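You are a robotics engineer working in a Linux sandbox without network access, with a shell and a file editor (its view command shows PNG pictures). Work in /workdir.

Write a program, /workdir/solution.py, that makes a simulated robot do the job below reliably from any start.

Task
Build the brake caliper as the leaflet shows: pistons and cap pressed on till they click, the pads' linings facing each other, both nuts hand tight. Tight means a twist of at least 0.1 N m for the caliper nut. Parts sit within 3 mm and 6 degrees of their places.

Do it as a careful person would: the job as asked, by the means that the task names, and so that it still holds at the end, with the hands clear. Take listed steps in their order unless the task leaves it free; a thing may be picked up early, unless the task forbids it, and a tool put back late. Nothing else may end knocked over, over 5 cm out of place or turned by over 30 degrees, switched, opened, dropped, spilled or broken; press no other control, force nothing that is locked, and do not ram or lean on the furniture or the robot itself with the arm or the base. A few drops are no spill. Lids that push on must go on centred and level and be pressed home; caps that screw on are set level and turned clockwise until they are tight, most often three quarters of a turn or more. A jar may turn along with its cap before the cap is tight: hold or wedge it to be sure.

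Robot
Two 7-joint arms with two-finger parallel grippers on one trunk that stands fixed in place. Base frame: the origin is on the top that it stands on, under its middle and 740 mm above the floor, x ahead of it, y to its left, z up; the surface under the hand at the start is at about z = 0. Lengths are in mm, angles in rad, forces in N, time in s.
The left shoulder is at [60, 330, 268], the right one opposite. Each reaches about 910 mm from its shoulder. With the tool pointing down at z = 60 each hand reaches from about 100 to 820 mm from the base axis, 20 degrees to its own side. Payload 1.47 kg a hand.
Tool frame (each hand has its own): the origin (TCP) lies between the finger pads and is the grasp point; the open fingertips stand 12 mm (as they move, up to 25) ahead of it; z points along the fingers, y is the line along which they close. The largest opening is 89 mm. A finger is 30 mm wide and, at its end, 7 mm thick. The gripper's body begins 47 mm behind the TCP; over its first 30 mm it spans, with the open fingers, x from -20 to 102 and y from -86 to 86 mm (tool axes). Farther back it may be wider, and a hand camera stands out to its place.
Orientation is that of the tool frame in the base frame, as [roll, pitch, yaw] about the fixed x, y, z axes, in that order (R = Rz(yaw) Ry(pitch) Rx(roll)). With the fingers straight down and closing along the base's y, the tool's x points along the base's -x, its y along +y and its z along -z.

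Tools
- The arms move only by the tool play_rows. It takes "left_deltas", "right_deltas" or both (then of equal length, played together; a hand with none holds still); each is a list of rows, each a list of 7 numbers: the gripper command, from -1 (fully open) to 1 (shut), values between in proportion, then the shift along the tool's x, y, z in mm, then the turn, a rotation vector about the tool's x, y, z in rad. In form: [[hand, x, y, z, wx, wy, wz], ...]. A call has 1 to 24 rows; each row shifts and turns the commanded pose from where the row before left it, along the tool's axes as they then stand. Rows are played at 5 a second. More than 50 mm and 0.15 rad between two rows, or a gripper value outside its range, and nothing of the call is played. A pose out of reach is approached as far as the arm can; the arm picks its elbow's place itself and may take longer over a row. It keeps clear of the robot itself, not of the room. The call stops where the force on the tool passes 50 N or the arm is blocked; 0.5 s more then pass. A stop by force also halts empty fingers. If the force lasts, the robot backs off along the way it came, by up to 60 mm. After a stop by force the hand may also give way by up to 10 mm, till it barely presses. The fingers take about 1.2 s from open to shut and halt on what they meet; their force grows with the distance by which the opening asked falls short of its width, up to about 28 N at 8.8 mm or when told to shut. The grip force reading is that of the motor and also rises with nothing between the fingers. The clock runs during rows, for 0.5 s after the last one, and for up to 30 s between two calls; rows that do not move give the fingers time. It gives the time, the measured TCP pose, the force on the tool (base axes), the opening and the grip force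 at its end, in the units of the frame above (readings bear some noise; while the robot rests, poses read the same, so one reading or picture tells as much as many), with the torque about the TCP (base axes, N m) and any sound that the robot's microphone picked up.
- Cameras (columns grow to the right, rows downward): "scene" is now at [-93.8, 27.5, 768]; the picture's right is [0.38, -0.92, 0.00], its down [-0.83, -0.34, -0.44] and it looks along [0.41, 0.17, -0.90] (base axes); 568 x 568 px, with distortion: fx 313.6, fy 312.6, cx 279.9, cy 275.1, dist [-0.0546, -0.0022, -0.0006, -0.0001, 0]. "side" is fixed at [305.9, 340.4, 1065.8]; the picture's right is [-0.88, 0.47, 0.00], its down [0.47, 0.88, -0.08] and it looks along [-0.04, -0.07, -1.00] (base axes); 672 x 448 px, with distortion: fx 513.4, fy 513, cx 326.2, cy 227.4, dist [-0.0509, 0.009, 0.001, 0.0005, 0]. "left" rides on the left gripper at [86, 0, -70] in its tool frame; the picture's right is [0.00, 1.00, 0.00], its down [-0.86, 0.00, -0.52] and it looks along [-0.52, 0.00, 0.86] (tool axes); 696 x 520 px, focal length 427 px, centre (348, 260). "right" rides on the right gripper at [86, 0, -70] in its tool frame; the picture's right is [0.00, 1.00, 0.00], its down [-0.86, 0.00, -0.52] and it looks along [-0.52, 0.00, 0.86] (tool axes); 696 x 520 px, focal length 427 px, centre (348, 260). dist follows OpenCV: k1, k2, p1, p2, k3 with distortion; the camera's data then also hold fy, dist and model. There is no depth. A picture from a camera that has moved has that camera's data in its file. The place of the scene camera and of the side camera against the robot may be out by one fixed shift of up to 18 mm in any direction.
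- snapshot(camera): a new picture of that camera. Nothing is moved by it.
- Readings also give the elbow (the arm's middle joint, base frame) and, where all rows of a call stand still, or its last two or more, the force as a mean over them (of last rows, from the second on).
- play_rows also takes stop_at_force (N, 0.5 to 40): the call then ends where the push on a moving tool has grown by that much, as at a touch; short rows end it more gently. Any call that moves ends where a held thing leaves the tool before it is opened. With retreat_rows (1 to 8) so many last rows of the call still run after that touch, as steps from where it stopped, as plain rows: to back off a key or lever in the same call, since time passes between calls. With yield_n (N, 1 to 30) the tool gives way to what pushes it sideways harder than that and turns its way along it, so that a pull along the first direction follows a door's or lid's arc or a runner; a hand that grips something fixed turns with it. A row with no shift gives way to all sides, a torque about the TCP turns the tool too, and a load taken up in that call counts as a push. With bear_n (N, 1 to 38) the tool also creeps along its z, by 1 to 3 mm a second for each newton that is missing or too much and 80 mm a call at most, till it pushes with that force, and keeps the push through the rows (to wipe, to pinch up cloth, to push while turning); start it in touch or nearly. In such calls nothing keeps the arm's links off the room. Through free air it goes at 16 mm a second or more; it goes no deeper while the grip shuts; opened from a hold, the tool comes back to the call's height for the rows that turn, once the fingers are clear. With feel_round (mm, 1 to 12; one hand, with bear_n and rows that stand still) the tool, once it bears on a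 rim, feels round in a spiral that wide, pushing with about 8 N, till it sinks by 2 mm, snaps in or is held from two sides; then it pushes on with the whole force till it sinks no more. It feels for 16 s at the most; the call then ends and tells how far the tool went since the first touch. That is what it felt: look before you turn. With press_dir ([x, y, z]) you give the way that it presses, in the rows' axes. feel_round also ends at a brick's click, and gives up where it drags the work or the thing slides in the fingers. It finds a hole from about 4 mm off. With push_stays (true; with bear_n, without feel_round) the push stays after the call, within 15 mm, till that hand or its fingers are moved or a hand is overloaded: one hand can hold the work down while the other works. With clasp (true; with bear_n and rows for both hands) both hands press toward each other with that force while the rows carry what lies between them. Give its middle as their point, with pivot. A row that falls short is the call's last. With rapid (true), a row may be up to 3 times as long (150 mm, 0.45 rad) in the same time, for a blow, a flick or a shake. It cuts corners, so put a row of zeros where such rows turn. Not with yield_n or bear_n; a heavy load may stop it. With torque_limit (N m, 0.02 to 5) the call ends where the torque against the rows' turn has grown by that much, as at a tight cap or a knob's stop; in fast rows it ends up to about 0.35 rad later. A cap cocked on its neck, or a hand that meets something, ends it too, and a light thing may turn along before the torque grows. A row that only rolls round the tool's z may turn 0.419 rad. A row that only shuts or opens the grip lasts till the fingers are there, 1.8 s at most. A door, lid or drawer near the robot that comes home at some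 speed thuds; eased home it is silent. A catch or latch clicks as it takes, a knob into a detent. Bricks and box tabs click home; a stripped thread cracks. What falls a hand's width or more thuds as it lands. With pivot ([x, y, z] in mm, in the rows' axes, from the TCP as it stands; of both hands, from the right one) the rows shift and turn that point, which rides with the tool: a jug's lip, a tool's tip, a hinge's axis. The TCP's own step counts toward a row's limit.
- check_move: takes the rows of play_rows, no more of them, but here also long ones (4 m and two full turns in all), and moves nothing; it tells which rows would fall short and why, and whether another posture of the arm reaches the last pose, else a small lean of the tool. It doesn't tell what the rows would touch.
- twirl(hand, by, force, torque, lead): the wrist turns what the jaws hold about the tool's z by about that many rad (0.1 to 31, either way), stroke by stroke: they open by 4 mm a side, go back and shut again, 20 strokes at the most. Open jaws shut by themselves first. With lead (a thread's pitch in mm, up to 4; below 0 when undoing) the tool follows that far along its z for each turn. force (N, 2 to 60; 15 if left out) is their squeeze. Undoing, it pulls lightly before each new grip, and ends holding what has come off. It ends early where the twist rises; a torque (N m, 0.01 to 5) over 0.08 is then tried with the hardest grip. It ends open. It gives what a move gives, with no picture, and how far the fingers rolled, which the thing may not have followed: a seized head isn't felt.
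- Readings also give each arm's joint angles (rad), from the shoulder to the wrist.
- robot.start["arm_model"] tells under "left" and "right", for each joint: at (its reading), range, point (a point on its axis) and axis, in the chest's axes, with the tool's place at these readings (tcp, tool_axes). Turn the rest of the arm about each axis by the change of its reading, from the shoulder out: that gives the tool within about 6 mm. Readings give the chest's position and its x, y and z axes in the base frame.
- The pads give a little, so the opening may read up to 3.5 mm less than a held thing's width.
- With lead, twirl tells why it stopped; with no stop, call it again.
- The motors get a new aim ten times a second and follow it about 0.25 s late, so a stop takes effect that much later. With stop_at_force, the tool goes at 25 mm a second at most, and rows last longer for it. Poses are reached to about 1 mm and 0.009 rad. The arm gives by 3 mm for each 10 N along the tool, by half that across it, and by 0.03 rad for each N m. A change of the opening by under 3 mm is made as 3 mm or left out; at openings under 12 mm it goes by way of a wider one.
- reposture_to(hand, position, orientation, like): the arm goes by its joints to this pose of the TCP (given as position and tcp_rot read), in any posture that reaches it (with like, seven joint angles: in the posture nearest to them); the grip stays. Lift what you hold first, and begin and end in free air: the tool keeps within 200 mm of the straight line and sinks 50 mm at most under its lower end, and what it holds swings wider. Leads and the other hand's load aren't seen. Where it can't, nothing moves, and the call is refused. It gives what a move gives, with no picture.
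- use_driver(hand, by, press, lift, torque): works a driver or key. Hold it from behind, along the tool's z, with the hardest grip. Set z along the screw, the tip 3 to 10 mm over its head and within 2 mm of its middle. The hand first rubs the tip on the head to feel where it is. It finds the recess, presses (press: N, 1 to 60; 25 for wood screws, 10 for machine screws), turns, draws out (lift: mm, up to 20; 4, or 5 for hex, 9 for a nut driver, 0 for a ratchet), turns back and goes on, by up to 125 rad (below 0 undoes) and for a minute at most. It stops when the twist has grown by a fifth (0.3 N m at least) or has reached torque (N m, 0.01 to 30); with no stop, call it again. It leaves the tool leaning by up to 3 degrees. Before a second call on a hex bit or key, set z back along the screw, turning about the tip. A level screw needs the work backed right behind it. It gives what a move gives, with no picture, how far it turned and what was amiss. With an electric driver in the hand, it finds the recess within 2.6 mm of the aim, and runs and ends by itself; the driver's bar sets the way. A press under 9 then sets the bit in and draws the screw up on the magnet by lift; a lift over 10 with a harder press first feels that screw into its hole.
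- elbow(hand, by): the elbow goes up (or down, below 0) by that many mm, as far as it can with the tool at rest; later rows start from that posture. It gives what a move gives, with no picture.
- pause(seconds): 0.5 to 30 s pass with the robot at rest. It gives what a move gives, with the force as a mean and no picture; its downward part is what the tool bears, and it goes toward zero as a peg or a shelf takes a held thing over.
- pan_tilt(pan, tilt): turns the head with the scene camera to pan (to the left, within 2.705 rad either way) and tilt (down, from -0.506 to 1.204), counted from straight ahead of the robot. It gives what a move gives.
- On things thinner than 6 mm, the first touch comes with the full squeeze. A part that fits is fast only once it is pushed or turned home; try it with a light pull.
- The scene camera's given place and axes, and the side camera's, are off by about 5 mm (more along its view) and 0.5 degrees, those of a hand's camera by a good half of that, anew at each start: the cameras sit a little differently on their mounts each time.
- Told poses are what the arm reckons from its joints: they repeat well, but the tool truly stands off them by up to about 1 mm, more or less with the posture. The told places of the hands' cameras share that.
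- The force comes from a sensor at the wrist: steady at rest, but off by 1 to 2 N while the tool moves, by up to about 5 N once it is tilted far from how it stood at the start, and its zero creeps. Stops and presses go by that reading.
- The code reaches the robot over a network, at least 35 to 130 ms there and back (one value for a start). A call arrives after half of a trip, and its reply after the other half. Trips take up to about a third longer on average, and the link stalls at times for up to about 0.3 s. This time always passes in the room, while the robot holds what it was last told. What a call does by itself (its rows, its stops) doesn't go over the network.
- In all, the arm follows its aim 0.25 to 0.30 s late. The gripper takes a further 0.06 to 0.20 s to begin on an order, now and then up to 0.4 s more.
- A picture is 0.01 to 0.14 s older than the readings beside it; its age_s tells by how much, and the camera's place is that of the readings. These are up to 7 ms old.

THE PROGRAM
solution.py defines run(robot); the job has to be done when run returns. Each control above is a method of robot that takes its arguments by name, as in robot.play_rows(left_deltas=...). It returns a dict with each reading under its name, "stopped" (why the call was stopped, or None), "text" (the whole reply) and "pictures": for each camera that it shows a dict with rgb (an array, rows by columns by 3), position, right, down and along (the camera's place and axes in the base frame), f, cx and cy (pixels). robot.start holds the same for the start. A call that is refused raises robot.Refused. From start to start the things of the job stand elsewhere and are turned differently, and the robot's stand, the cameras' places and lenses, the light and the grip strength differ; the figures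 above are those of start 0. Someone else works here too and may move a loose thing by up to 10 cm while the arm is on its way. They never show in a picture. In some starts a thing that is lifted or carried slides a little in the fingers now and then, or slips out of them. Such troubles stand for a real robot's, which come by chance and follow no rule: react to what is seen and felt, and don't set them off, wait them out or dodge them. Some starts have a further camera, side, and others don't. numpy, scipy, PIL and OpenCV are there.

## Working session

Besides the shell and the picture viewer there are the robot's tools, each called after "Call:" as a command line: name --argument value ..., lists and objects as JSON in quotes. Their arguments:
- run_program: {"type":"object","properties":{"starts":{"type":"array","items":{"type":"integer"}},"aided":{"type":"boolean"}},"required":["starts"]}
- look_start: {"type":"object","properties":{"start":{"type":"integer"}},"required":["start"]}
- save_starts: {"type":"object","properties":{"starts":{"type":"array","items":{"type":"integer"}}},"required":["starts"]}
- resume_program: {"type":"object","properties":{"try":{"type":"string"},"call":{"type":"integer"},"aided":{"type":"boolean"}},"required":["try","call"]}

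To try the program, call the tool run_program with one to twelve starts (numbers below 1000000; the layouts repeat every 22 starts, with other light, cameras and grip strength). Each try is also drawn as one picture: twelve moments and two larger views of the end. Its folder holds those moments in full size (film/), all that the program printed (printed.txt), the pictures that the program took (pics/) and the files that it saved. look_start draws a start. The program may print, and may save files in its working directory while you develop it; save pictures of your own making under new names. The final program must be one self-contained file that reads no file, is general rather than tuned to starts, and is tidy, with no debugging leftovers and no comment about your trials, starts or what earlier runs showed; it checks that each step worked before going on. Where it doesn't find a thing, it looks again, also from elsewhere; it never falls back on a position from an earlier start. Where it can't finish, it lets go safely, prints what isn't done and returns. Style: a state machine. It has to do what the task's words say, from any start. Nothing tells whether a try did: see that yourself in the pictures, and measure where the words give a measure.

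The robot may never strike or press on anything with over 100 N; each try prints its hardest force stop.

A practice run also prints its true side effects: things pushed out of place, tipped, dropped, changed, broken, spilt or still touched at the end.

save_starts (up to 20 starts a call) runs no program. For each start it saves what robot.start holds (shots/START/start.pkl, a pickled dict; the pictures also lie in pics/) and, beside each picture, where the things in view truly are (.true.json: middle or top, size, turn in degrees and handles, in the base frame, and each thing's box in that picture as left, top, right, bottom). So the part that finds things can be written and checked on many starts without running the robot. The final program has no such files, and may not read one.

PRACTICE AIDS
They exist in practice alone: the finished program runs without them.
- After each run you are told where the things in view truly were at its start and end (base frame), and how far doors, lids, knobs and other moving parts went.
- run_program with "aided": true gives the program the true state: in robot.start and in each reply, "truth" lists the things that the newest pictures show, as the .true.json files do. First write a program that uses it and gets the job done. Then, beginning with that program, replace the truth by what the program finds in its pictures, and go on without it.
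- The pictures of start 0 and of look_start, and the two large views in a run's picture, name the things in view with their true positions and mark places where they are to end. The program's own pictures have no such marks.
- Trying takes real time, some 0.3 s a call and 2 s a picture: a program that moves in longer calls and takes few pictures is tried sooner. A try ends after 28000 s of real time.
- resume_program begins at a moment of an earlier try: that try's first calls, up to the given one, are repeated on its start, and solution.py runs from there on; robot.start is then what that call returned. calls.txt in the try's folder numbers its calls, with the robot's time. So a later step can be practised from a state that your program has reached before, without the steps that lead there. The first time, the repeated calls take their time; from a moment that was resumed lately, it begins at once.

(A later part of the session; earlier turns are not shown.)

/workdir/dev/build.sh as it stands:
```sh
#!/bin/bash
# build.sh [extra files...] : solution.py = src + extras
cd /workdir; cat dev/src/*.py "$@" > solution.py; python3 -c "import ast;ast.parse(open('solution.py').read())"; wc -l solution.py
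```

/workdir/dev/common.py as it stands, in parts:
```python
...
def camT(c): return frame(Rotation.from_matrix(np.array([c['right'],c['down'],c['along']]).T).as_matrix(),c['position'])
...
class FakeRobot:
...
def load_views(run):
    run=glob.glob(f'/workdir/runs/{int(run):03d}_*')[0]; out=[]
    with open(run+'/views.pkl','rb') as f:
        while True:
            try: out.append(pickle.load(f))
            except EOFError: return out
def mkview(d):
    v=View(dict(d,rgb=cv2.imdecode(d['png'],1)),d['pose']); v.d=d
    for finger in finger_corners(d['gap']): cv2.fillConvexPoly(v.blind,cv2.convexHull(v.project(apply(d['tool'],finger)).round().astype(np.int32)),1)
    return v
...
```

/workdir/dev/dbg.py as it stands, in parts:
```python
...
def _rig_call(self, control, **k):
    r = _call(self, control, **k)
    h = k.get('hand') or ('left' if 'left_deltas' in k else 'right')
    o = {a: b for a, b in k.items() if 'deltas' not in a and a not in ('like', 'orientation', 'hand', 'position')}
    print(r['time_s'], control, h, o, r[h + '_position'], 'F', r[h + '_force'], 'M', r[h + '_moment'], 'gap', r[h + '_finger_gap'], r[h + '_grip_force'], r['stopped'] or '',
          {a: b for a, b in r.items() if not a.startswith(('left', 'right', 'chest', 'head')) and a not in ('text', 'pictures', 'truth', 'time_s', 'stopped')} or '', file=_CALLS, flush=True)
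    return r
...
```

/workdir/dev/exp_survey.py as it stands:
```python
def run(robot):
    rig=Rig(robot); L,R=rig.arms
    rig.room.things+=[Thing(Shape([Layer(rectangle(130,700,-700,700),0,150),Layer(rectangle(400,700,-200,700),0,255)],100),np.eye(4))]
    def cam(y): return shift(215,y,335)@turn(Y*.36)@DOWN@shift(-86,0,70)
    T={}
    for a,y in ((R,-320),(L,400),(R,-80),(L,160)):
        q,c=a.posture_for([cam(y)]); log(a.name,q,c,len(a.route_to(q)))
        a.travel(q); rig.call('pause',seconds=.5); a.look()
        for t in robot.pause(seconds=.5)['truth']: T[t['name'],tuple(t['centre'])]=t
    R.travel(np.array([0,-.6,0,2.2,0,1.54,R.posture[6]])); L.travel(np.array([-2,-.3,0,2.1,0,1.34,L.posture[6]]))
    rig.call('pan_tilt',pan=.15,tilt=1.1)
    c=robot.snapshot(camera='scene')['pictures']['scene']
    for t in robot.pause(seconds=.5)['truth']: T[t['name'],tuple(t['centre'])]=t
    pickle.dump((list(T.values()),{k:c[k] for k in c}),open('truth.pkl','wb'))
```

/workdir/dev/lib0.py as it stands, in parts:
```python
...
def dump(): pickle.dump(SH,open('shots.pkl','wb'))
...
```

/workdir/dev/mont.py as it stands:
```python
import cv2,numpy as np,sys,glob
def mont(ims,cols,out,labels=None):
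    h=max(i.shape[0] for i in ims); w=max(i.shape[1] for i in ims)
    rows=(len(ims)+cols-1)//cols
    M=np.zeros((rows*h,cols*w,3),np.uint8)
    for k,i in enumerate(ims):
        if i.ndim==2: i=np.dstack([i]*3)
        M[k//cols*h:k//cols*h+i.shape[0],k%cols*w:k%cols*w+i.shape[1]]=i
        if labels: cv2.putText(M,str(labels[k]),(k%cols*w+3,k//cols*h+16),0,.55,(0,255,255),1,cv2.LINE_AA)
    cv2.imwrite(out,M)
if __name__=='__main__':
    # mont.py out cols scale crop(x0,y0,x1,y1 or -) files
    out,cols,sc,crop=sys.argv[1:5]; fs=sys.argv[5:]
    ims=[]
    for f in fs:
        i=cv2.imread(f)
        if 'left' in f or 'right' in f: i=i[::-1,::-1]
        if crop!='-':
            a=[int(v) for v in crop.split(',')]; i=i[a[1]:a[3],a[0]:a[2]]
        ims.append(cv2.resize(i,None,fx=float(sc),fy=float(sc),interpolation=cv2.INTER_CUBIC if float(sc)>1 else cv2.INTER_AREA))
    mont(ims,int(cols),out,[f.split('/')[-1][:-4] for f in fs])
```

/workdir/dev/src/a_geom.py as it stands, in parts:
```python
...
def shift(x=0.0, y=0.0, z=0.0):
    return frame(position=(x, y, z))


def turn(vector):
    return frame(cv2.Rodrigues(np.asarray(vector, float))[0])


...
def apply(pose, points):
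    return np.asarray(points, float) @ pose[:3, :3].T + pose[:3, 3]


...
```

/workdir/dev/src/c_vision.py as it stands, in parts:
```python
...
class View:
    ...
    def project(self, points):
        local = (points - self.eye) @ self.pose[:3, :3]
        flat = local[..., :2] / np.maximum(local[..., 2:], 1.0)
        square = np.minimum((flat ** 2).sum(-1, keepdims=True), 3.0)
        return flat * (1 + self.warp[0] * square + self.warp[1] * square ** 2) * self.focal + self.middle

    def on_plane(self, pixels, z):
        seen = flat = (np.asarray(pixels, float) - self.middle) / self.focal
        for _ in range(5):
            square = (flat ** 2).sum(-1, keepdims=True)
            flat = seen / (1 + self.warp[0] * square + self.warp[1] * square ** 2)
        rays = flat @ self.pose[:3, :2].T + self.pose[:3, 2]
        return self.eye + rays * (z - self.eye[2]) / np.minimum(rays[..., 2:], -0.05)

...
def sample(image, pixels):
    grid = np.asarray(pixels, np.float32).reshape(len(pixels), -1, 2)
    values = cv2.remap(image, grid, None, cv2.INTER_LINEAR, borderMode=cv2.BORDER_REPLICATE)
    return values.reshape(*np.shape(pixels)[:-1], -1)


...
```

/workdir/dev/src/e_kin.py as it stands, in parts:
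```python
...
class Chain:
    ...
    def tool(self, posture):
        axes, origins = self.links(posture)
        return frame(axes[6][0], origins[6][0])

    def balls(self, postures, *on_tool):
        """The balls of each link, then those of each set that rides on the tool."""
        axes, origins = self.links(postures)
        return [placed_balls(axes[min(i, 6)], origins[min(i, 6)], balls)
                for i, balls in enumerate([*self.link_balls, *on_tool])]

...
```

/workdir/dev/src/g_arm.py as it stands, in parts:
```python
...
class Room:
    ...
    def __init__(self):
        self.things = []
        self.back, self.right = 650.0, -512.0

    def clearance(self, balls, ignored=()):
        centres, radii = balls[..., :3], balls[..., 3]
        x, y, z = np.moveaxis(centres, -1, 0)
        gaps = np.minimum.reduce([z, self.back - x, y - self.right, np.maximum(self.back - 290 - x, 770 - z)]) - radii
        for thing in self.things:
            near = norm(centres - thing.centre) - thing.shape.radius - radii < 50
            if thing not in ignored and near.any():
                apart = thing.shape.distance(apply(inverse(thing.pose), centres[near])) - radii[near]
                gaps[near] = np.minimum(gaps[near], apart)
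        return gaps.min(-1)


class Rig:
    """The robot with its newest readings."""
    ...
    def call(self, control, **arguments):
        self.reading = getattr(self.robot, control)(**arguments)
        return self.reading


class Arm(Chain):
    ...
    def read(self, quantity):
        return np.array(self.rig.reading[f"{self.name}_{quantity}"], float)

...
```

Call:
run_program --starts '[122,123,124,125,126,127,128,129,130,131]' --aided true

```text
start 122: the program ran to its end; ended at 34 s after 27 calls; force stops 0; side effects: none; picture: runs/011_start122/film.png
truly, at the start (base frame, mm): caliper body middle [191.0, -88.0, 60.0], turned -89.0 degrees; pad pin middle [175.0, 90.0, 32.0], turned -90.0 degrees; brake pad middle [271.0, 190.0, 23.0], turned -90.0 degrees; pad pin middle [175.0, 50.0, 32.0], turned -90.0 degrees; brake pad middle [271.0, 80.0, 23.0], turned 90.0 degrees; outer caliper half middle [289.0, -364.0, 34.0], turned 83.0 degrees; brake piston middle [175.0, 210.0, 20.0], turned -90.0 degrees; caliper nut middle [156.0, -221.0, 15.0], turned -51.0 degrees; brake piston middle [175.0, 147.0, 20.0], turned -90.0 degrees; caliper nut middle [133.0, -254.0, 8.0], turned 0.0 degrees; bleed nipple cap middle [212.0, -369.0, 16.0], turned 87.0 degrees; brake caliper leaflet middle [486.0, -12.0, 133.0], turned -87.0 degrees; brake pad board middle [225.0, 135.0, 12.0], turned -90.0 degrees; orange t-shirt middle [467.0, -348.0, 44.0], its own corners (two of the hem, then the upper outer ends) [[373.0, -356.0, 4.0], [477.0, -329.0, 2.0], [386.0, -477.0, 12.0], [398.0, -288.0, 1.0]], the middle of its top edge [577.0, -380.0, 5.0], 12% lying open; caliper parts board middle [233.0, -312.0, 9.0], turned -95.0 degrees
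truly, at the end (base frame, mm): caliper body middle [191.0, -88.0, 60.0], turned -89.0 degrees; pad pin middle [175.0, 90.0, 32.0], turned -90.0 degrees; brake pad middle [271.0, 190.0, 23.0], turned -90.0 degrees; pad pin middle [175.0, 50.0, 32.0], turned -90.0 degrees; brake pad middle [271.0, 80.0, 23.0], turned 90.0 degrees; outer caliper half middle [289.0, -364.0, 34.0], turned 83.0 degrees; brake piston middle [175.0, 210.0, 20.0], turned -90.0 degrees; caliper nut middle [156.0, -221.0, 15.0], turned -51.0 degrees; brake piston middle [175.0, 147.0, 20.0], turned -90.0 degrees; caliper nut middle [133.0, -254.0, 8.0], turned 0.0 degrees; bleed nipple cap middle [212.0, -369.0, 16.0], turned 87.0 degrees; orange t-shirt middle [467.0, -348.0, 44.0], its own corners (two of the hem, then the upper outer ends) [[373.0, -356.0, 4.0], [477.0, -329.0, 2.0], [386.0, -477.0, 12.0], [398.0, -288.0, 1.0]], the middle of its top edge [577.0, -380.0, 5.0], 12% lying open; caliper parts board middle [233.0, -312.0, 9.0], turned -95.0 degrees; brake caliper leaflet middle [486.0, -12.0, 133.0], turned -87.0 degrees

start 123: the program ran to its end; ended at 31 s after 27 calls; force stops 0; side effects: none; picture: runs/011_start123/film.png
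truly, at the start (base frame, mm): caliper body middle [213.0, -36.0, 60.0], turned -87.0 degrees; pad pin middle [230.0, 136.0, 32.0], turned -90.0 degrees; brake pad middle [326.0, 237.0, 23.0], turned -90.0 degrees; brake pad middle [326.0, 127.0, 23.0], turned 90.0 degrees; outer caliper half middle [286.0, -331.0, 33.0], turned 178.0 degrees; brake piston middle [229.0, 256.0, 20.0], turned -90.0 degrees; caliper nut middle [252.0, -213.0, 15.0], turned 127.0 degrees; brake piston middle [264.0, 206.0, 20.0], turned 78.0 degrees; caliper nut middle [259.0, -285.0, 15.0], turned 115.0 degrees; bleed nipple cap middle [204.0, -270.0, 16.0], turned -122.0 degrees; brake caliper leaflet middle [556.0, 43.0, 133.0], turned -92.0 degrees; brake pad board middle [279.0, 182.0, 12.0], turned -90.0 degrees; orange t-shirt middle [517.0, -297.0, 44.0], its own corners (two of the hem, then the upper outer ends) [[423.0, -306.0, 4.0], [527.0, -278.0, 2.0], [436.0, -426.0, 12.0], [448.0, -238.0, 1.0]], the middle of its top edge [627.0, -330.0, 5.0], 12% lying open
truly, at the end (base frame, mm): caliper body middle [213.0, -36.0, 60.0], turned -87.0 degrees; pad pin middle [230.0, 136.0, 32.0], turned -90.0 degrees; brake pad middle [326.0, 237.0, 23.0], turned -90.0 degrees; pad pin middle [230.0, 96.0, 32.0], turned -90.0 degrees; brake pad middle [326.0, 127.0, 23.0], turned 90.0 degrees; outer caliper half middle [286.0, -331.0, 33.0], turned 178.0 degrees; brake piston middle [229.0, 256.0, 20.0], turned -90.0 degrees; caliper nut middle [252.0, -213.0, 15.0], turned 127.0 degrees; brake piston middle [264.0, 206.0, 20.0], turned 78.0 degrees; caliper nut middle [259.0, -285.0, 15.0], turned 115.0 degrees; bleed nipple cap middle [204.0, -270.0, 16.0], turned -122.0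 degrees; orange t-shirt middle [517.0, -297.0, 44.0], its own corners (two of the hem, then the upper outer ends) [[423.0, -306.0, 4.0], [527.0, -278.0, 2.0], [436.0, -426.0, 12.0], [448.0, -238.0, 1.0]], the middle of its top edge [627.0, -330.0, 5.0], 12% lying open; caliper parts board middle [271.0, -278.0, 9.0], turned -87.0 degrees

start 124: the program ran to its end; ended at 26 s after 23 calls; force stops 0; side effects: none; picture: runs/011_start124/film.png
truly, at the start (base frame, mm): caliper body middle [314.0, 103.0, 60.0], turned -12.0 degrees; pad pin middle [275.0, 290.0, 32.0], turned -90.0 degrees; brake pad middle [371.0, 390.0, 23.0], turned -90.0 degrees; pad pin middle [275.0, 250.0, 32.0], turned -90.0 degrees; brake pad middle [371.0, 280.0, 23.0], turned 90.0 degrees; outer caliper half middle [237.0, -196.0, 27.0], turned 143.0 degrees; brake piston middle [275.0, 410.0, 20.0], turned -90.0 degrees; caliper nut middle [321.0, -220.0, 10.0], turned -88.0 degrees; brake piston middle [275.0, 347.0, 20.0], turned -90.0 degrees; caliper nut middle [274.0, -29.0, 15.0], turned 147.0 degrees; bleed nipple cap middle [412.0, -197.0, 16.0], turned 72.0 degrees; brake caliper leaflet middle [555.0, 216.0, 133.0], turned -91.0 degrees; brake pad board middle [325.0, 335.0, 12.0], turned -90.0 degrees; caliper parts board middle [325.0, -116.0, 9.0], turned -91.0 degrees; orange t-shirt middle [567.0, -148.0, 44.0], its own corners (two of the hem, then the upper outer ends) [[473.0, -156.0, 4.0], [577.0, -129.0, 2.0], [486.0, -277.0, 12.0], [498.0, -88.0, 1.0]], the middle of its top edge [677.0, -180.0, 5.0], 12% lying open
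truly, at the end (base frame, mm): caliper body middle [314.0, 103.0, 60.0], turned -12.0 degrees; pad pin middle [275.0, 290.0, 32.0], turned -90.0 degrees; brake pad middle [371.0, 390.0, 23.0], turned -90.0 degrees; pad pin middle [275.0, 250.0, 32.0], turned -90.0 degrees; brake pad middle [371.0, 280.0, 23.0], turned 90.0 degrees; outer caliper half middle [237.0, -196.0, 27.0], turned 143.0 degrees; brake piston middle [275.0, 410.0, 20.0], turned -90.0 degrees; caliper nut middle [321.0, -220.0, 10.0], turned -88.0 degrees; brake piston middle [275.0, 347.0, 20.0], turned -90.0 degrees; caliper nut middle [274.0, -29.0, 15.0], turned 147.0 degrees; bleed nipple cap middle [412.0, -197.0, 16.0], turned 72.0 degrees; caliper parts board middle [325.0, -116.0, 9.0], turned -91.0 degrees; orange t-shirt middle [567.0, -148.0, 44.0], its own corners (two of the hem, then the upper outer ends) [[473.0, -156.0, 4.0], [577.0, -129.0, 2.0], [486.0, -277.0, 12.0], [498.0, -88.0, 1.0]], the middle of its top edge [677.0, -180.0, 5.0], 12% lying open

start 125: the program crashed; ended at 5 s after 2 calls; force stops 0; side effects: none; picture: runs/011_start125/film.png
truly, at the start (base frame, mm): caliper body middle [255.0, 225.0, 60.0], turned -180.0 degrees; pad pin middle [175.0, 379.0, 32.0], turned -91.0 degrees; brake pad middle [273.0, 477.0, 23.0], turned -91.0 degrees; pad pin middle [174.0, 339.0, 32.0], turned -91.0 degrees; brake pad middle [271.0, 367.0, 23.0], turned 89.0 degrees; outer caliper half middle [254.0, 23.0, 36.0], turned -103.0 degrees; brake piston middle [177.0, 498.0, 20.0], turned -91.0 degrees; caliper nut middle [186.0, -117.0, 6.0], turned 102.0 degrees; brake piston middle [176.0, 436.0, 20.0], turned -91.0 degrees; caliper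 nut middle [131.0, -119.0, 6.0], turned -74.0 degrees; bleed nipple cap middle [186.0, 21.0, 16.0], turned -131.0 degrees; orange t-shirt middle [467.0, -48.0, 44.0], its own corners (two of the hem, then the upper outer ends) [[373.0, -56.0, 4.0], [477.0, -29.0, 2.0], [386.0, -177.0, 12.0], [398.0, 12.0, 1.0]], the middle of its top edge [577.0, -80.0, 5.0], 12% lying open; brake caliper leaflet middle [508.0, 287.0, 133.0], turned -90.0 degrees; caliper parts board middle [215.0, 32.0, 9.0], turned -103.0 degrees
truly, at the end (base frame, mm): caliper body middle [255.0, 225.0, 60.0], turned -180.0 degrees; pad pin middle [175.0, 379.0, 32.0], turned -91.0 degrees; brake pad middle [273.0, 477.0, 23.0], turned -91.0 degrees; pad pin middle [174.0, 339.0, 32.0], turned -91.0 degrees; brake pad middle [271.0, 367.0, 23.0], turned 89.0 degrees; outer caliper half middle [254.0, 23.0, 36.0], turned -103.0 degrees; brake piston middle [177.0, 498.0, 20.0], turned -91.0 degrees; caliper nut middle [186.0, -117.0, 6.0], turned 102.0 degrees; brake piston middle [176.0, 436.0, 20.0], turned -91.0 degrees; caliper nut middle [131.0, -119.0, 6.0], turned -74.0 degrees; bleed nipple cap middle [186.0, 21.0, 16.0], turned -131.0 degrees; orange t-shirt middle [467.0, -48.0, 44.0], its own corners (two of the hem, then the upper outer ends) [[373.0, -56.0, 4.0], [477.0, -29.0, 2.0], [386.0, -177.0, 12.0], [398.0, 12.0, 1.0]], the middle of its top edge [577.0, -80.0, 5.0], 12% lying open; caliper parts board middle [215.0, 32.0, 9.0], turned -103.0 degrees
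Traceback (most recent call last):
  File "solution.py", line 793, in run
    a.travel(q); rig.call('pause',seconds=.5); a.look()
    ~~~~~~~~^^^
  File "solution.py", line 717, in travel
    raise Setback(reply["stopped"])
<run_path>.Setback: stopped (right hand): the arm was blocked (forearm on something outside); the commanded pose is now the measured one

start 126: the program crashed; ended at 5 s after 2 calls; force stops 0; side effects: none; picture: runs/011_start126/film.png
truly, at the start (base frame, mm): caliper body middle [232.0, 203.0, 60.0], turned -48.0 degrees; pad pin middle [175.0, 390.0, 32.0], turned -90.0 degrees; brake pad middle [271.0, 490.0, 23.0], turned -90.0 degrees; pad pin middle [175.0, 350.0, 32.0], turned -90.0 degrees; brake pad middle [271.0, 380.0, 23.0], turned 90.0 degrees; outer caliper half middle [225.0, 47.0, 32.0], turned 172.0 degrees; brake piston middle [175.0, 510.0, 20.0], turned -90.0 degrees; caliper nut middle [332.0, 6.0, 8.0], turned 80.0 degrees; brake piston middle [175.0, 447.0, 20.0], turned -90.0 degrees; caliper nut middle [143.0, -95.0, 15.0], turned -40.0 degrees; bleed nipple cap middle [201.0, -63.0, 16.0], turned 111.0 degrees; orange t-shirt middle [467.0, -48.0, 44.0], its own corners (two of the hem, then the upper outer ends) [[373.0, -56.0, 4.0], [477.0, -29.0, 2.0], [386.0, -177.0, 12.0], [398.0, 12.0, 1.0]], the middle of its top edge [577.0, -80.0, 5.0], 12% lying open; caliper parts board middle [225.0, -15.0, 9.0], turned -90.0 degrees; brake caliper leaflet middle [463.0, 349.0, 133.0], turned -88.0 degrees
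truly, at the end (base frame, mm): caliper body middle [232.0, 203.0, 60.0], turned -48.0 degrees; pad pin middle [175.0, 390.0, 32.0], turned -90.0 degrees; brake pad middle [271.0, 490.0, 23.0], turned -90.0 degrees; pad pin middle [175.0, 350.0, 32.0], turned -90.0 degrees; brake pad middle [271.0, 380.0, 23.0], turned 90.0 degrees; outer caliper half middle [225.0, 47.0, 32.0], turned 172.0 degrees; brake piston middle [175.0, 510.0, 20.0], turned -90.0 degrees; caliper nut middle [332.0, 6.0, 8.0], turned 80.0 degrees; brake piston middle [175.0, 447.0, 20.0], turned -90.0 degrees; caliper nut middle [143.0, -95.0, 15.0], turned -40.0 degrees; bleed nipple cap middle [201.0, -63.0, 16.0], turned 111.0 degrees; orange t-shirt middle [467.0, -48.0, 44.0], its own corners (two of the hem, then the upper outer ends) [[373.0, -56.0, 4.0], [477.0, -29.0, 2.0], [386.0, -177.0, 12.0], [398.0, 12.0, 1.0]], the middle of its top edge [577.0, -80.0, 5.0], 12% lying open; caliper parts board middle [225.0, -15.0, 9.0], turned -90.0 degrees
Traceback (most recent call last):
  File "solution.py", line 793, in run
    a.travel(q); rig.call('pause',seconds=.5); a.look()
    ~~~~~~~~^^^
  File "solution.py", line 717, in travel
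    raise Setback(reply["stopped"])
<run_path>.Setback: stopped (right hand): the arm was blocked; the commanded pose is now the measured one

start 127: the program ran to its end; ended at 29 s after 25 calls; force stops 0; side effects: none; picture: runs/011_start127/film.png
truly, at the start (base frame, mm): caliper body middle [201.0, -48.0, 60.0], turned 101.0 degrees; pad pin middle [225.0, 140.0, 32.0], turned -90.0 degrees; brake pad middle [321.0, 240.0, 23.0], turned -90.0 degrees; pad pin middle [225.0, 100.0, 32.0], turned -90.0 degrees; brake pad middle [321.0, 130.0, 23.0], turned 90.0 degrees; outer caliper half middle [337.0, -257.0, 33.0], turned -172.0 degrees; brake piston middle [225.0, 260.0, 20.0], turned -90.0 degrees; caliper nut middle [210.0, -160.0, 8.0], turned 97.0 degrees; brake piston middle [225.0, 197.0, 20.0], turned -90.0 degrees; caliper nut middle [261.0, -353.0, 15.0], turned 109.0 degrees; bleed nipple cap middle [235.0, -225.0, 16.0], turned -20.0 degrees; brake caliper leaflet middle [539.0, 109.0, 133.0], turned -83.0 degrees; brake pad board middle [275.0, 185.0, 12.0], turned -90.0 degrees; orange t-shirt middle [517.0, -297.0, 44.0], its own corners (two of the hem, then the upper outer ends) [[423.0, -306.0, 4.0], [527.0, -278.0, 2.0], [436.0, -426.0, 12.0], [448.0, -238.0, 1.0]], the middle of its top edge [627.0, -330.0, 5.0], 12% lying open; caliper parts board middle [275.0, -265.0, 9.0], turned -90.0 degrees
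truly, at the end (base frame, mm): caliper body middle [201.0, -48.0, 60.0], turned 101.0 degrees; pad pin middle [225.0, 140.0, 32.0], turned -90.0 degrees; brake pad middle [321.0, 240.0, 23.0], turned -90.0 degrees; pad pin middle [225.0, 100.0, 32.0], turned -90.0 degrees; brake pad middle [321.0, 130.0, 23.0], turned 90.0 degrees; outer caliper half middle [337.0, -257.0, 33.0], turned -172.0 degrees; brake piston middle [225.0, 260.0, 20.0], turned -90.0 degrees; caliper nut middle [210.0, -160.0, 8.0], turned 97.0 degrees; brake piston middle [225.0, 197.0, 20.0], turned -90.0 degrees; caliper nut middle [261.0, -353.0, 15.0], turned 109.0 degrees; bleed nipple cap middle [235.0, -225.0, 16.0], turned -20.0 degrees; orange t-shirt middle [517.0, -297.0, 44.0], its own corners (two of the hem, then the upper outer ends) [[423.0, -306.0, 4.0], [527.0, -278.0, 2.0], [436.0, -426.0, 12.0], [448.0, -238.0, 1.0]], the middle of its top edge [627.0, -330.0, 5.0], 12% lying open; caliper parts board middle [275.0, -265.0, 9.0], turned -90.0 degrees

start 128: the program ran to its end; ended at 26 s after 23 calls; force stops 0; side effects: none; picture: runs/011_start128/film.png
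truly, at the start (base frame, mm): caliper body middle [222.0, 13.0, 60.0], turned -170.0 degrees; brake pad middle [271.0, 290.0, 23.0], turned -90.0 degrees; brake pad middle [271.0, 180.0, 23.0], turned 90.0 degrees; outer caliper half middle [276.0, -261.0, 33.0], turned 158.0 degrees; brake piston middle [175.0, 310.0, 20.0], turned -90.0 degrees; caliper nut middle [168.0, -303.0, 15.0], turned 58.0 degrees; brake piston middle [175.0, 247.0, 20.0], turned -90.0 degrees; caliper nut middle [117.0, -174.0, 8.0], turned 72.0 degrees; bleed nipple cap middle [133.0, -205.0, 16.0], turned 98.0 degrees; brake caliper leaflet middle [485.0, 114.0, 133.0], turned -78.0 degrees; orange t-shirt middle [467.0, -247.0, 44.0], its own corners (two of the hem, then the upper outer ends) [[373.0, -256.0, 4.0], [477.0, -228.0, 2.0], [386.0, -376.0, 12.0], [398.0, -188.0, 1.0]], the middle of its top edge [577.0, -280.0, 5.0], 12% lying open; brake pad board middle [225.0, 235.0, 12.0], turned -90.0 degrees; caliper parts board middle [218.0, -209.0, 9.0], turned -90.0 degrees
truly, at the end (base frame, mm): caliper body middle [222.0, 13.0, 60.0], turned -170.0 degrees; pad pin middle [175.0, 190.0, 32.0], turned -90.0 degrees; brake pad middle [271.0, 290.0, 23.0], turned -90.0 degrees; pad pin middle [175.0, 150.0, 32.0], turned -90.0 degrees; brake pad middle [271.0, 180.0, 23.0], turned 90.0 degrees; outer caliper half middle [276.0, -261.0, 33.0], turned 158.0 degrees; brake piston middle [175.0, 310.0, 20.0], turned -90.0 degrees; caliper nut middle [168.0, -303.0, 15.0], turned 58.0 degrees; brake piston middle [175.0, 247.0, 20.0], turned -90.0 degrees; caliper nut middle [117.0, -174.0, 8.0], turned 72.0 degrees; bleed nipple cap middle [133.0, -205.0, 16.0], turned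 98.0 degrees; orange t-shirt middle [467.0, -247.0, 44.0], its own corners (two of the hem, then the upper outer ends) [[373.0, -256.0, 4.0], [477.0, -228.0, 2.0], [386.0, -376.0, 12.0], [398.0, -188.0, 1.0]], the middle of its top edge [577.0, -280.0, 5.0], 12% lying open; caliper parts board middle [218.0, -209.0, 9.0], turned -90.0 degrees

start 129: the program ran to its end; ended at 27 s after 23 calls; force stops 0; side effects: none; picture: runs/011_start129/film.png
truly, at the start (base frame, mm): caliper body middle [268.0, 41.0, 60.0], turned 37.0 degrees; pad pin middle [227.0, 250.0, 32.0], turned -89.0 degrees; brake pad middle [322.0, 352.0, 23.0], turned -89.0 degrees; pad pin middle [228.0, 211.0, 32.0], turned -89.0 degrees; brake pad middle [324.0, 242.0, 23.0], turned 91.0 degrees; outer caliper half middle [341.0, -285.0, 28.0], turned -112.0 degrees; brake piston middle [225.0, 370.0, 20.0], turned -89.0 degrees; caliper nut middle [241.0, -205.0, 15.0], turned -44.0 degrees; brake piston middle [266.0, 202.0, 20.0], turned -92.0 degrees; caliper nut middle [210.0, -144.0, 15.0], turned -98.0 degrees; bleed nipple cap middle [219.0, -264.0, 16.0], turned -2.0 degrees; brake caliper leaflet middle [522.0, 191.0, 133.0], turned -94.0 degrees; orange t-shirt middle [517.0, -198.0, 44.0], its own corners (two of the hem, then the upper outer ends) [[423.0, -206.0, 4.0], [527.0, -179.0, 2.0], [436.0, -327.0, 12.0], [448.0, -138.0, 1.0]], the middle of its top edge [627.0, -230.0, 5.0], 12% lying open; brake pad board middle [277.0, 296.0, 12.0], turned -89.0 degrees; caliper parts board middle [288.0, -186.0, 9.0], turned -95.0 degrees
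truly, at the end (base frame, mm): caliper body middle [268.0, 41.0, 60.0], turned 37.0 degrees; pad pin middle [227.0, 250.0, 32.0], turned -89.0 degrees; brake pad middle [322.0, 352.0, 23.0], turned -89.0 degrees; pad pin middle [228.0, 211.0, 32.0], turned -89.0 degrees; brake pad middle [324.0, 242.0, 23.0], turned 91.0 degrees; outer caliper half middle [341.0, -285.0, 28.0], turned -112.0 degrees; brake piston middle [225.0, 370.0, 20.0], turned -89.0 degrees; caliper nut middle [241.0, -205.0, 15.0], turned -44.0 degrees; brake piston middle [266.0, 202.0, 20.0], turned -92.0 degrees; caliper nut middle [210.0, -144.0, 15.0], turned -98.0 degrees; bleed nipple cap middle [219.0, -264.0, 16.0], turned -2.0 degrees; orange t-shirt middle [517.0, -198.0, 44.0], its own corners (two of the hem, then the upper outer ends) [[423.0, -206.0, 4.0], [527.0, -179.0, 2.0], [436.0, -327.0, 12.0], [448.0, -138.0, 1.0]], the middle of its top edge [627.0, -230.0, 5.0], 12% lying open; caliper parts board middle [288.0, -186.0, 9.0], turned -95.0 degrees

start 130: the program ran to its end; ended at 26 s after 23 calls; force stops 0; side effects: none; picture: runs/011_start130/film.png
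truly, at the start (base frame, mm): caliper body middle [176.0, 15.0, 60.0], turned -86.0 degrees; pad pin middle [175.0, 190.0, 32.0], turned -90.0 degrees; brake pad middle [271.0, 290.0, 23.0], turned -90.0 degrees; pad pin middle [175.0, 150.0, 32.0], turned -90.0 degrees; brake pad middle [271.0, 180.0, 23.0], turned 90.0 degrees; outer caliper half middle [259.0, -280.0, 34.0], turned -155.0 degrees; brake piston middle [175.0, 310.0, 20.0], turned -90.0 degrees; caliper nut middle [154.0, -226.0, 15.0], turned 2.0 degrees; brake piston middle [144.0, 228.0, 20.0], turned 24.0 degrees; caliper nut middle [179.0, -135.0, 15.0], turned -18.0 degrees; bleed nipple cap middle [161.0, -178.0, 16.0], turned -41.0 degrees; brake caliper leaflet middle [483.0, 75.0, 133.0], turned -87.0 degrees; brake pad board middle [225.0, 235.0, 12.0], turned -90.0 degrees; orange t-shirt middle [467.0, -247.0, 44.0], its own corners (two of the hem, then the upper outer ends) [[373.0, -256.0, 4.0], [477.0, -228.0, 2.0], [386.0, -376.0, 12.0], [398.0, -188.0, 1.0]], the middle of its top edge [577.0, -280.0, 5.0], 12% lying open; caliper parts board middle [239.0, -232.0, 9.0], turned -99.0 degrees
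truly, at the end (base frame, mm): caliper body middle [176.0, 15.0, 60.0], turned -86.0 degrees; pad pin middle [175.0, 190.0, 32.0], turned -90.0 degrees; brake pad middle [271.0, 290.0, 23.0], turned -90.0 degrees; pad pin middle [175.0, 150.0, 32.0], turned -90.0 degrees; brake pad middle [271.0, 180.0, 23.0], turned 90.0 degrees; outer caliper half middle [259.0, -280.0, 34.0], turned -155.0 degrees; brake piston middle [175.0, 310.0, 20.0], turned -90.0 degrees; caliper nut middle [154.0, -226.0, 15.0], turned 2.0 degrees; brake piston middle [144.0, 228.0, 20.0], turned 24.0 degrees; caliper nut middle [179.0, -135.0, 15.0], turned -18.0 degrees; bleed nipple cap middle [161.0, -178.0, 16.0], turned -41.0 degrees; orange t-shirt middle [467.0, -247.0, 44.0], its own corners (two of the hem, then the upper outer ends) [[373.0, -256.0, 4.0], [477.0, -228.0, 2.0], [386.0, -376.0, 12.0], [398.0, -188.0, 1.0]], the middle of its top edge [577.0, -280.0, 5.0], 12% lying open; caliper parts board middle [239.0, -232.0, 9.0], turned -99.0 degrees

start 131: the program crashed; ended at 4 s after 2 calls; force stops 0; side effects: none; picture: runs/011_start131/film.png
truly, at the start (base frame, mm): caliper body middle [183.0, 203.0, 60.0], turned 95.0 degrees; pad pin middle [175.0, 390.0, 32.0], turned -90.0 degrees; brake pad middle [271.0, 490.0, 23.0], turned -90.0 degrees; pad pin middle [175.0, 350.0, 32.0], turned -90.0 degrees; brake pad middle [271.0, 380.0, 23.0], turned 90.0 degrees; outer caliper half middle [264.0, 54.0, 27.0], turned -10.0 degrees; brake piston middle [175.0, 510.0, 20.0], turned -90.0 degrees; caliper nut middle [136.0, 45.0, 15.0], turned 44.0 degrees; brake piston middle [175.0, 447.0, 20.0], turned -90.0 degrees; caliper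 nut middle [214.0, -59.0, 15.0], turned 76.0 degrees; bleed nipple cap middle [159.0, -118.0, 7.0], turned 113.0 degrees; orange t-shirt middle [467.0, -47.0, 44.0], its own corners (two of the hem, then the upper outer ends) [[373.0, -56.0, 4.0], [477.0, -28.0, 2.0], [386.0, -176.0, 12.0], [398.0, 12.0, 1.0]], the middle of its top edge [577.0, -80.0, 5.0], 12% lying open; caliper parts board middle [225.0, -15.0, 9.0], turned -90.0 degrees; brake caliper leaflet middle [464.0, 357.0, 133.0], turned -81.0 degrees
truly, at the end (base frame, mm): caliper body middle [183.0, 203.0, 60.0], turned 95.0 degrees; pad pin middle [175.0, 390.0, 32.0], turned -90.0 degrees; brake pad middle [271.0, 490.0, 23.0], turned -90.0 degrees; pad pin middle [175.0, 350.0, 32.0], turned -90.0 degrees; brake pad middle [271.0, 380.0, 23.0], turned 90.0 degrees; outer caliper half middle [264.0, 54.0, 27.0], turned -10.0 degrees; brake piston middle [175.0, 510.0, 20.0], turned -90.0 degrees; caliper nut middle [136.0, 45.0, 15.0], turned 44.0 degrees; brake piston middle [175.0, 447.0, 20.0], turned -90.0 degrees; caliper nut middle [214.0, -59.0, 15.0], turned 76.0 degrees; bleed nipple cap middle [159.0, -118.0, 7.0], turned 113.0 degrees; orange t-shirt middle [467.0, -47.0, 44.0], its own corners (two of the hem, then the upper outer ends) [[373.0, -56.0, 4.0], [477.0, -28.0, 2.0], [386.0, -176.0, 12.0], [398.0, 12.0, 1.0]], the middle of its top edge [577.0, -80.0, 5.0], 12% lying open; caliper parts board middle [225.0, -15.0, 9.0], turned -90.0 degrees
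Traceback (most recent call last):
  File "solution.py", line 793, in run
    a.travel(q); rig.call('pause',seconds=.5); a.look()
    ~~~~~~~~^^^
  File "solution.py", line 717, in travel
    raise Setback(reply["stopped"])
<run_path>.Setback: stopped (right hand): the arm was blocked (forearm on something outside); the commanded pose is now the measured one
```

```bash
cd /workdir
cat runs/010_start110/log.txt; cut -c1-260 runs/010_start110/calls.txt; cut -c1-100 runs/010_start110/trace.txt;  tail -2 runs/010_start116/calls.txt | cut -c1-300; tail -1 runs/010_start116/trace.txt | cut -c1-100; cat runs/010_start116/log.txt; ls runs/010_start110/film; python3 -c "
import cv2
a=cv2.imread('runs/010_start110/film.png'); print(a.shape); cv2.imwrite('v/a.png',cv2.resize(a,None,fx=.6,fy=.6,interpolation=cv2.INTER_AREA))"
```

```text
0 right [ 0.27 -0.61 -0.19  2.51 -0.07  1.59 -3.  ] 2.13 2
1 2.2 s reposture_to
2 4.5 s reposture_to
2.2 reposture_to right {} [381.1, -179.7, 307.4] F [0.2, 0.0, 0.0] M [0.01, 0.02, 0.0] gap 88.8 0.0 
4.5 reposture_to right {} [283.4, -312.2, 245.0] F [0.0, 0.0, 0.0] M [0.0, 0.0, 0.0] gap 88.8 0.1 st
10 10.9 s pause
11 11.8 s reposture_to
11.8 reposture_to right {} [273.8, -316.2, 240.7] F [-0.1, -0.1, -0.1] M [0.01, 0.0, -0.01] gap 88.8
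0 right [ 0.27 -0.61 -0.19  2.51 -0.07  1.59 -3.  ] 2.13 2
5   view 0 right
5 left [-0.95 -0.7   0.58  2.49  0.18  1.59  2.57] 0.99 2
10   view 1 left
10 right [ 0.54 -0.27  0.15  2.27  0.27  1.43 -2.54] 0.61 1
00_0s.png
01_0s.png
02_0s.png
03_0s.png
04_0s.png
05_0s.png
06_5s.png
07_5s.png
08_5s.png
09_5s.png
10_5s.png
11_5s.png
(1000, 1280, 3)
```

View /workdir/v/a.png

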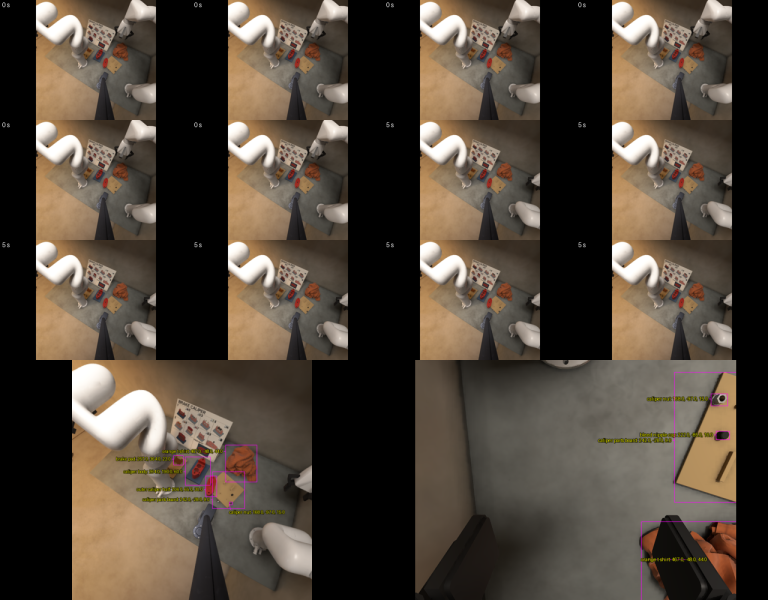

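```bash
cd /workdir && cat > /tmp/t.py <<'EOF'
import sys; sys.path.insert(0,'/workdir/dev')
from common import *
rig=Rig(FakeRobot(0)); L,R=rig.arms
v=mkview(load_views(7)[1]); print(v.on_plane([[695-(1290-696),519-(660-520)],[695-(1350-696),0]],0))
g=np.array([0.27,-0.61,-0.19,2.51,-0.07,1.59,-3.]); print(R.tool(g)[:3,3])
for q in (g,[0.187,-0.789,-0.054,2.707,-0.002,1.484,-2.986]):
    B=R.balls(np.array(q))
    for i in (1,2,3,4): b=B[i][0]; k=(b[:,1]-b[:,3]).argmin(); print(i,b[k],'ymin',b[k,1]-b[k,3],'zmax',(b[:,2]+b[:,3]).max())
EOF
python3 /tmp/t.py
cat > /tmp/e.py <<'EOF'
def run(robot):
    rig=Rig(robot); L,R=rig.arms; C=[]
    for pan,tilt in ((-1.2,.7),(-1.2,0),(-2.4,.6),(1.5,.5),(2.5,.6),(0,.1)):
        rig.call('pan_tilt',pan=pan,tilt=tilt)
        c=robot.snapshot(camera='scene')['pictures']['scene']; C.append({k:c[k] for k in c})
    pickle.dump(C,open('C.pkl','wb'))
EOF
dev/build.sh dev/dbg.py /tmp/e.py
```

```text
[[ 368.5  -499.11    0.  ]
 [ 100.63 -492.73    0.  ]]
[ 271.7  -320.34  239.69]
1 [ -36.62 -356.74  411.34   48.  ] ymin -404.7403081163545 zmax 459.3384031229589
2 [ -73.77 -362.81  474.25   46.  ] ymin -408.8092171019578 zmax 586.538618586338
3 [ -49.94 -447.13  529.48   42.  ] ymin -489.13422741404304 zmax 623.3469594255045
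4 [ 216.53 -400.67  522.93   27.  ] ymin -427.66564871243867 zmax 592.1734039281671
1 [ -62.02 -353.09  391.2    48.  ] ymin -401.0881532726201 zmax 439.1971804546357
2 [-110.51 -357.43  446.01   46.  ] ymin -403.4282647381944 zmax 559.2264209537774
3 [ -96.36 -438.69  508.66   42.  ] ymin -480.6889767785704 zmax 596.2691529694492
4 [ 166.89 -383.46  494.42   27.  ] ymin -410.4574419574831 zmax 564.160973222183
791 solution.py
```

Call:
run_program --starts '[0]' --aided true

```text
start 0: the program ran to its end; ended at 15 s after 12 calls; force stops 0; side effects: none; picture: runs/012_start0/film.png
truly, at the start (base frame, mm): caliper body middle [264.0, 190.0, 60.0], turned 180.0 degrees; brake pad middle [276.0, 474.0, 23.0], turned -95.0 degrees; brake pad middle [267.0, 364.0, 23.0], turned 85.0 degrees; outer caliper half middle [206.0, 65.0, 30.0], turned 12.0 degrees; brake piston middle [182.0, 502.0, 20.0], turned -95.0 degrees; caliper nut middle [168.0, -97.0, 15.0], turned 120.0 degrees; brake piston middle [177.0, 439.0, 20.0], turned -95.0 degrees; caliper nut middle [139.0, -24.0, 8.0], turned 58.0 degrees; bleed nipple cap middle [222.0, -85.0, 16.0], turned 9.0 degrees; orange t-shirt middle [467.0, -48.0, 44.0], its own corners (two of the hem, then the upper outer ends) [[373.0, -56.0, 4.0], [477.0, -29.0, 2.0], [386.0, -177.0, 12.0], [398.0, 12.0, 1.0]], the middle of its top edge [577.0, -80.0, 5.0], 12% lying open; caliper parts board middle [242.0, -28.0, 9.0], turned -107.0 degrees; brake caliper leaflet middle [503.0, 331.0, 133.0], turned -95.0 degrees
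truly, at the end (base frame, mm): caliper body middle [264.0, 190.0, 60.0], turned 180.0 degrees; brake pad middle [276.0, 474.0, 23.0], turned -95.0 degrees; brake pad middle [267.0, 364.0, 23.0], turned 85.0 degrees; outer caliper half middle [206.0, 65.0, 30.0], turned 12.0 degrees; brake piston middle [182.0, 502.0, 20.0], turned -95.0 degrees; caliper nut middle [168.0, -97.0, 15.0], turned 120.0 degrees; brake piston middle [177.0, 439.0, 20.0], turned -95.0 degrees; caliper nut middle [139.0, -24.0, 8.0], turned 58.0 degrees; bleed nipple cap middle [222.0, -85.0, 16.0], turned 9.0 degrees; orange t-shirt middle [467.0, -48.0, 44.0], its own corners (two of the hem, then the upper outer ends) [[373.0, -56.0, 4.0], [477.0, -29.0, 2.0], [386.0, -177.0, 12.0], [398.0, 12.0, 1.0]], the middle of its top edge [577.0, -80.0, 5.0], 12% lying open; caliper parts board middle [242.0, -28.0, 9.0], turned -107.0 degrees; brake caliper leaflet middle [503.0, 331.0, 133.0], turned -95.0 degrees
```

```bash
cd /workdir && python3 -c "
import sys; sys.path.insert(0,'dev')
from common import *
C=pickle.load(open('runs/012_start0/C.pkl','rb'))
mont([cv2.resize((255*(c['rgb'][:,:,::-1]/255.)**.7).astype(np.uint8),None,fx=.75,fy=.75,interpolation=cv2.INTER_AREA) for c in C],3,'v/a.png')"
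```

```text
(no output)
```

View /workdir/v/a.png

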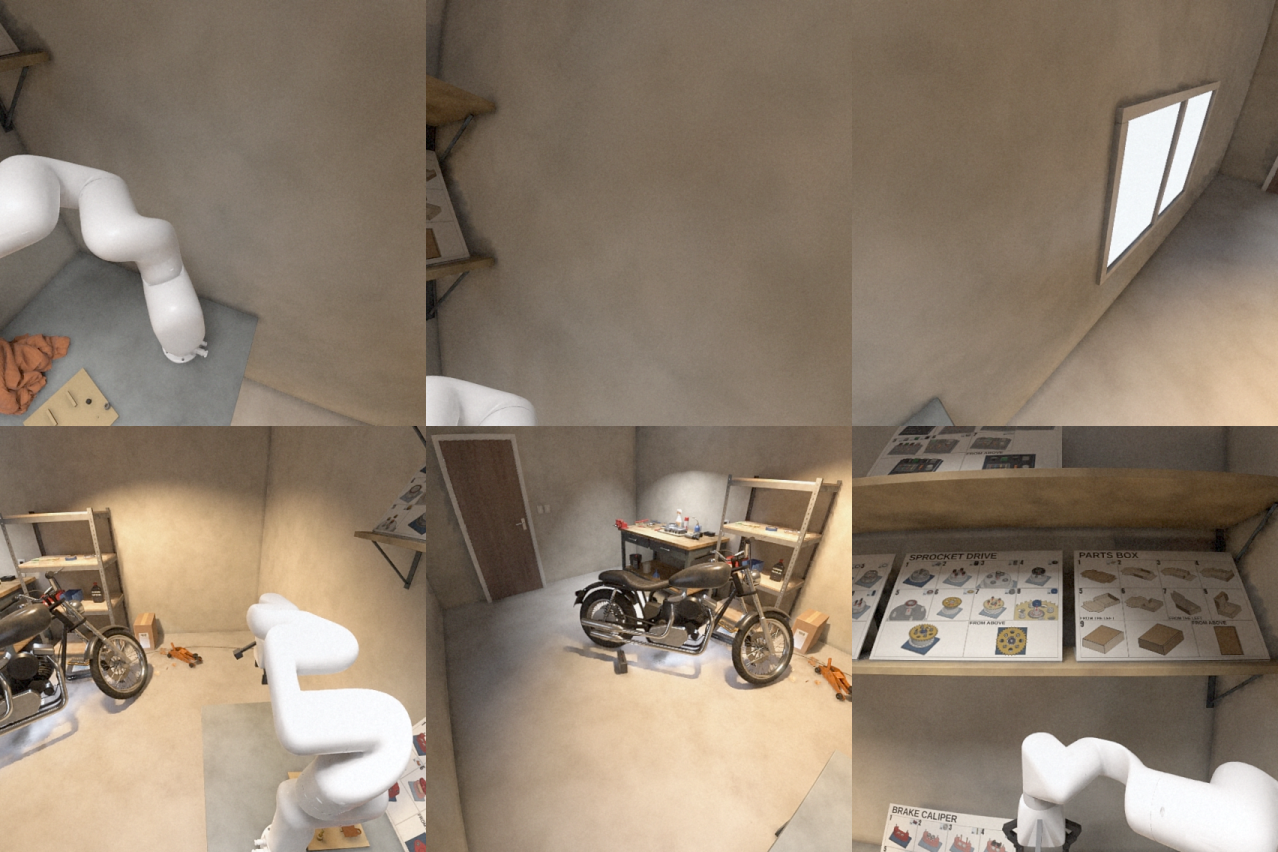

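```bash
cd /workdir && python3 -c "
import sys; sys.path.insert(0,'dev')
from common import *
C=pickle.load(open('runs/012_start0/C.pkl','rb')); T=camT(C[5]); print(T[:3,3],apply(T,[0,59,497]),apply(T,[0,58*480/313,480]))"
python3 - <<'EOF'
p='/workdir/dev/src/g_arm.py'; s=open(p).read()
s=s.replace("650.0, -512.0","635.0, -480.0").replace("np.maximum(self.back - 290 - x, 770 - z)","np.maximum(self.back - 270 - x, 680 - z)")
open(p,'w').write(s)
p='/workdir/dev/dbg.py'; s=open(p).read()
s=s.replace("r['stopped'] or '',","r['stopped'] or '', r[h + '_joint angles'] if 'block' in (r['stopped'] or '') else '',")
open(p,'w').write(s)
p='/workdir/dev/common.py'; s=open(p).read()
s=s.replace("run=glob.glob(f'/workdir/runs/{int(run):03d}_*')[0]; out=[]","run=rundir(run); out=[]")
s+='''
def rundir(run):
    if isinstance(run,str): return run
    if isinstance(run,tuple): return f'/workdir/runs/{run[0]:03d}_start{run[1]}'
    return glob.glob(f'/workdir/runs/{int(run):03d}_*')[0]
'''
open(p,'w').write(s)
EOF
```

```text
[-46.6   0.1 871. ] [442.25   0.39 763.68] [422.4    0.38 735.54]
```

```bash
cd /workdir && sed -i 's/680 - z/710 - z/' dev/src/g_arm.py && cat > /tmp/t.py <<'EOF'
import sys; sys.path.insert(0,'/workdir/dev')
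from common import *
ims=[]
for run,name,i in (((10,113),'brake pad board',3),((11,124),'caliper parts board',2)):
    T,c=pickle.load(open(rundir(run)+'/truth.pkl','rb')); t=[t for t in T if t['name']==name][0]
    P=shift(*t['centre'][:2])@turn(Z*np.radians(t['yaw'])); v=mkview(load_views(run)[i])
    gx,gy=np.meshgrid(np.arange(-120,120,.5),np.arange(100,-100,-.5))
    im=sample(v.smooth,v.project(apply(P,np.dstack([gx,gy,gx*0+16])))).astype(np.uint8)[:,:,::-1].copy()
    im[::40,::4]=0; im[::4,::40]=0; ims.append(im)
mont(ims,2,'/workdir/v/a.png')
EOF
python3 /tmp/t.py
```

```text
(no output)
```

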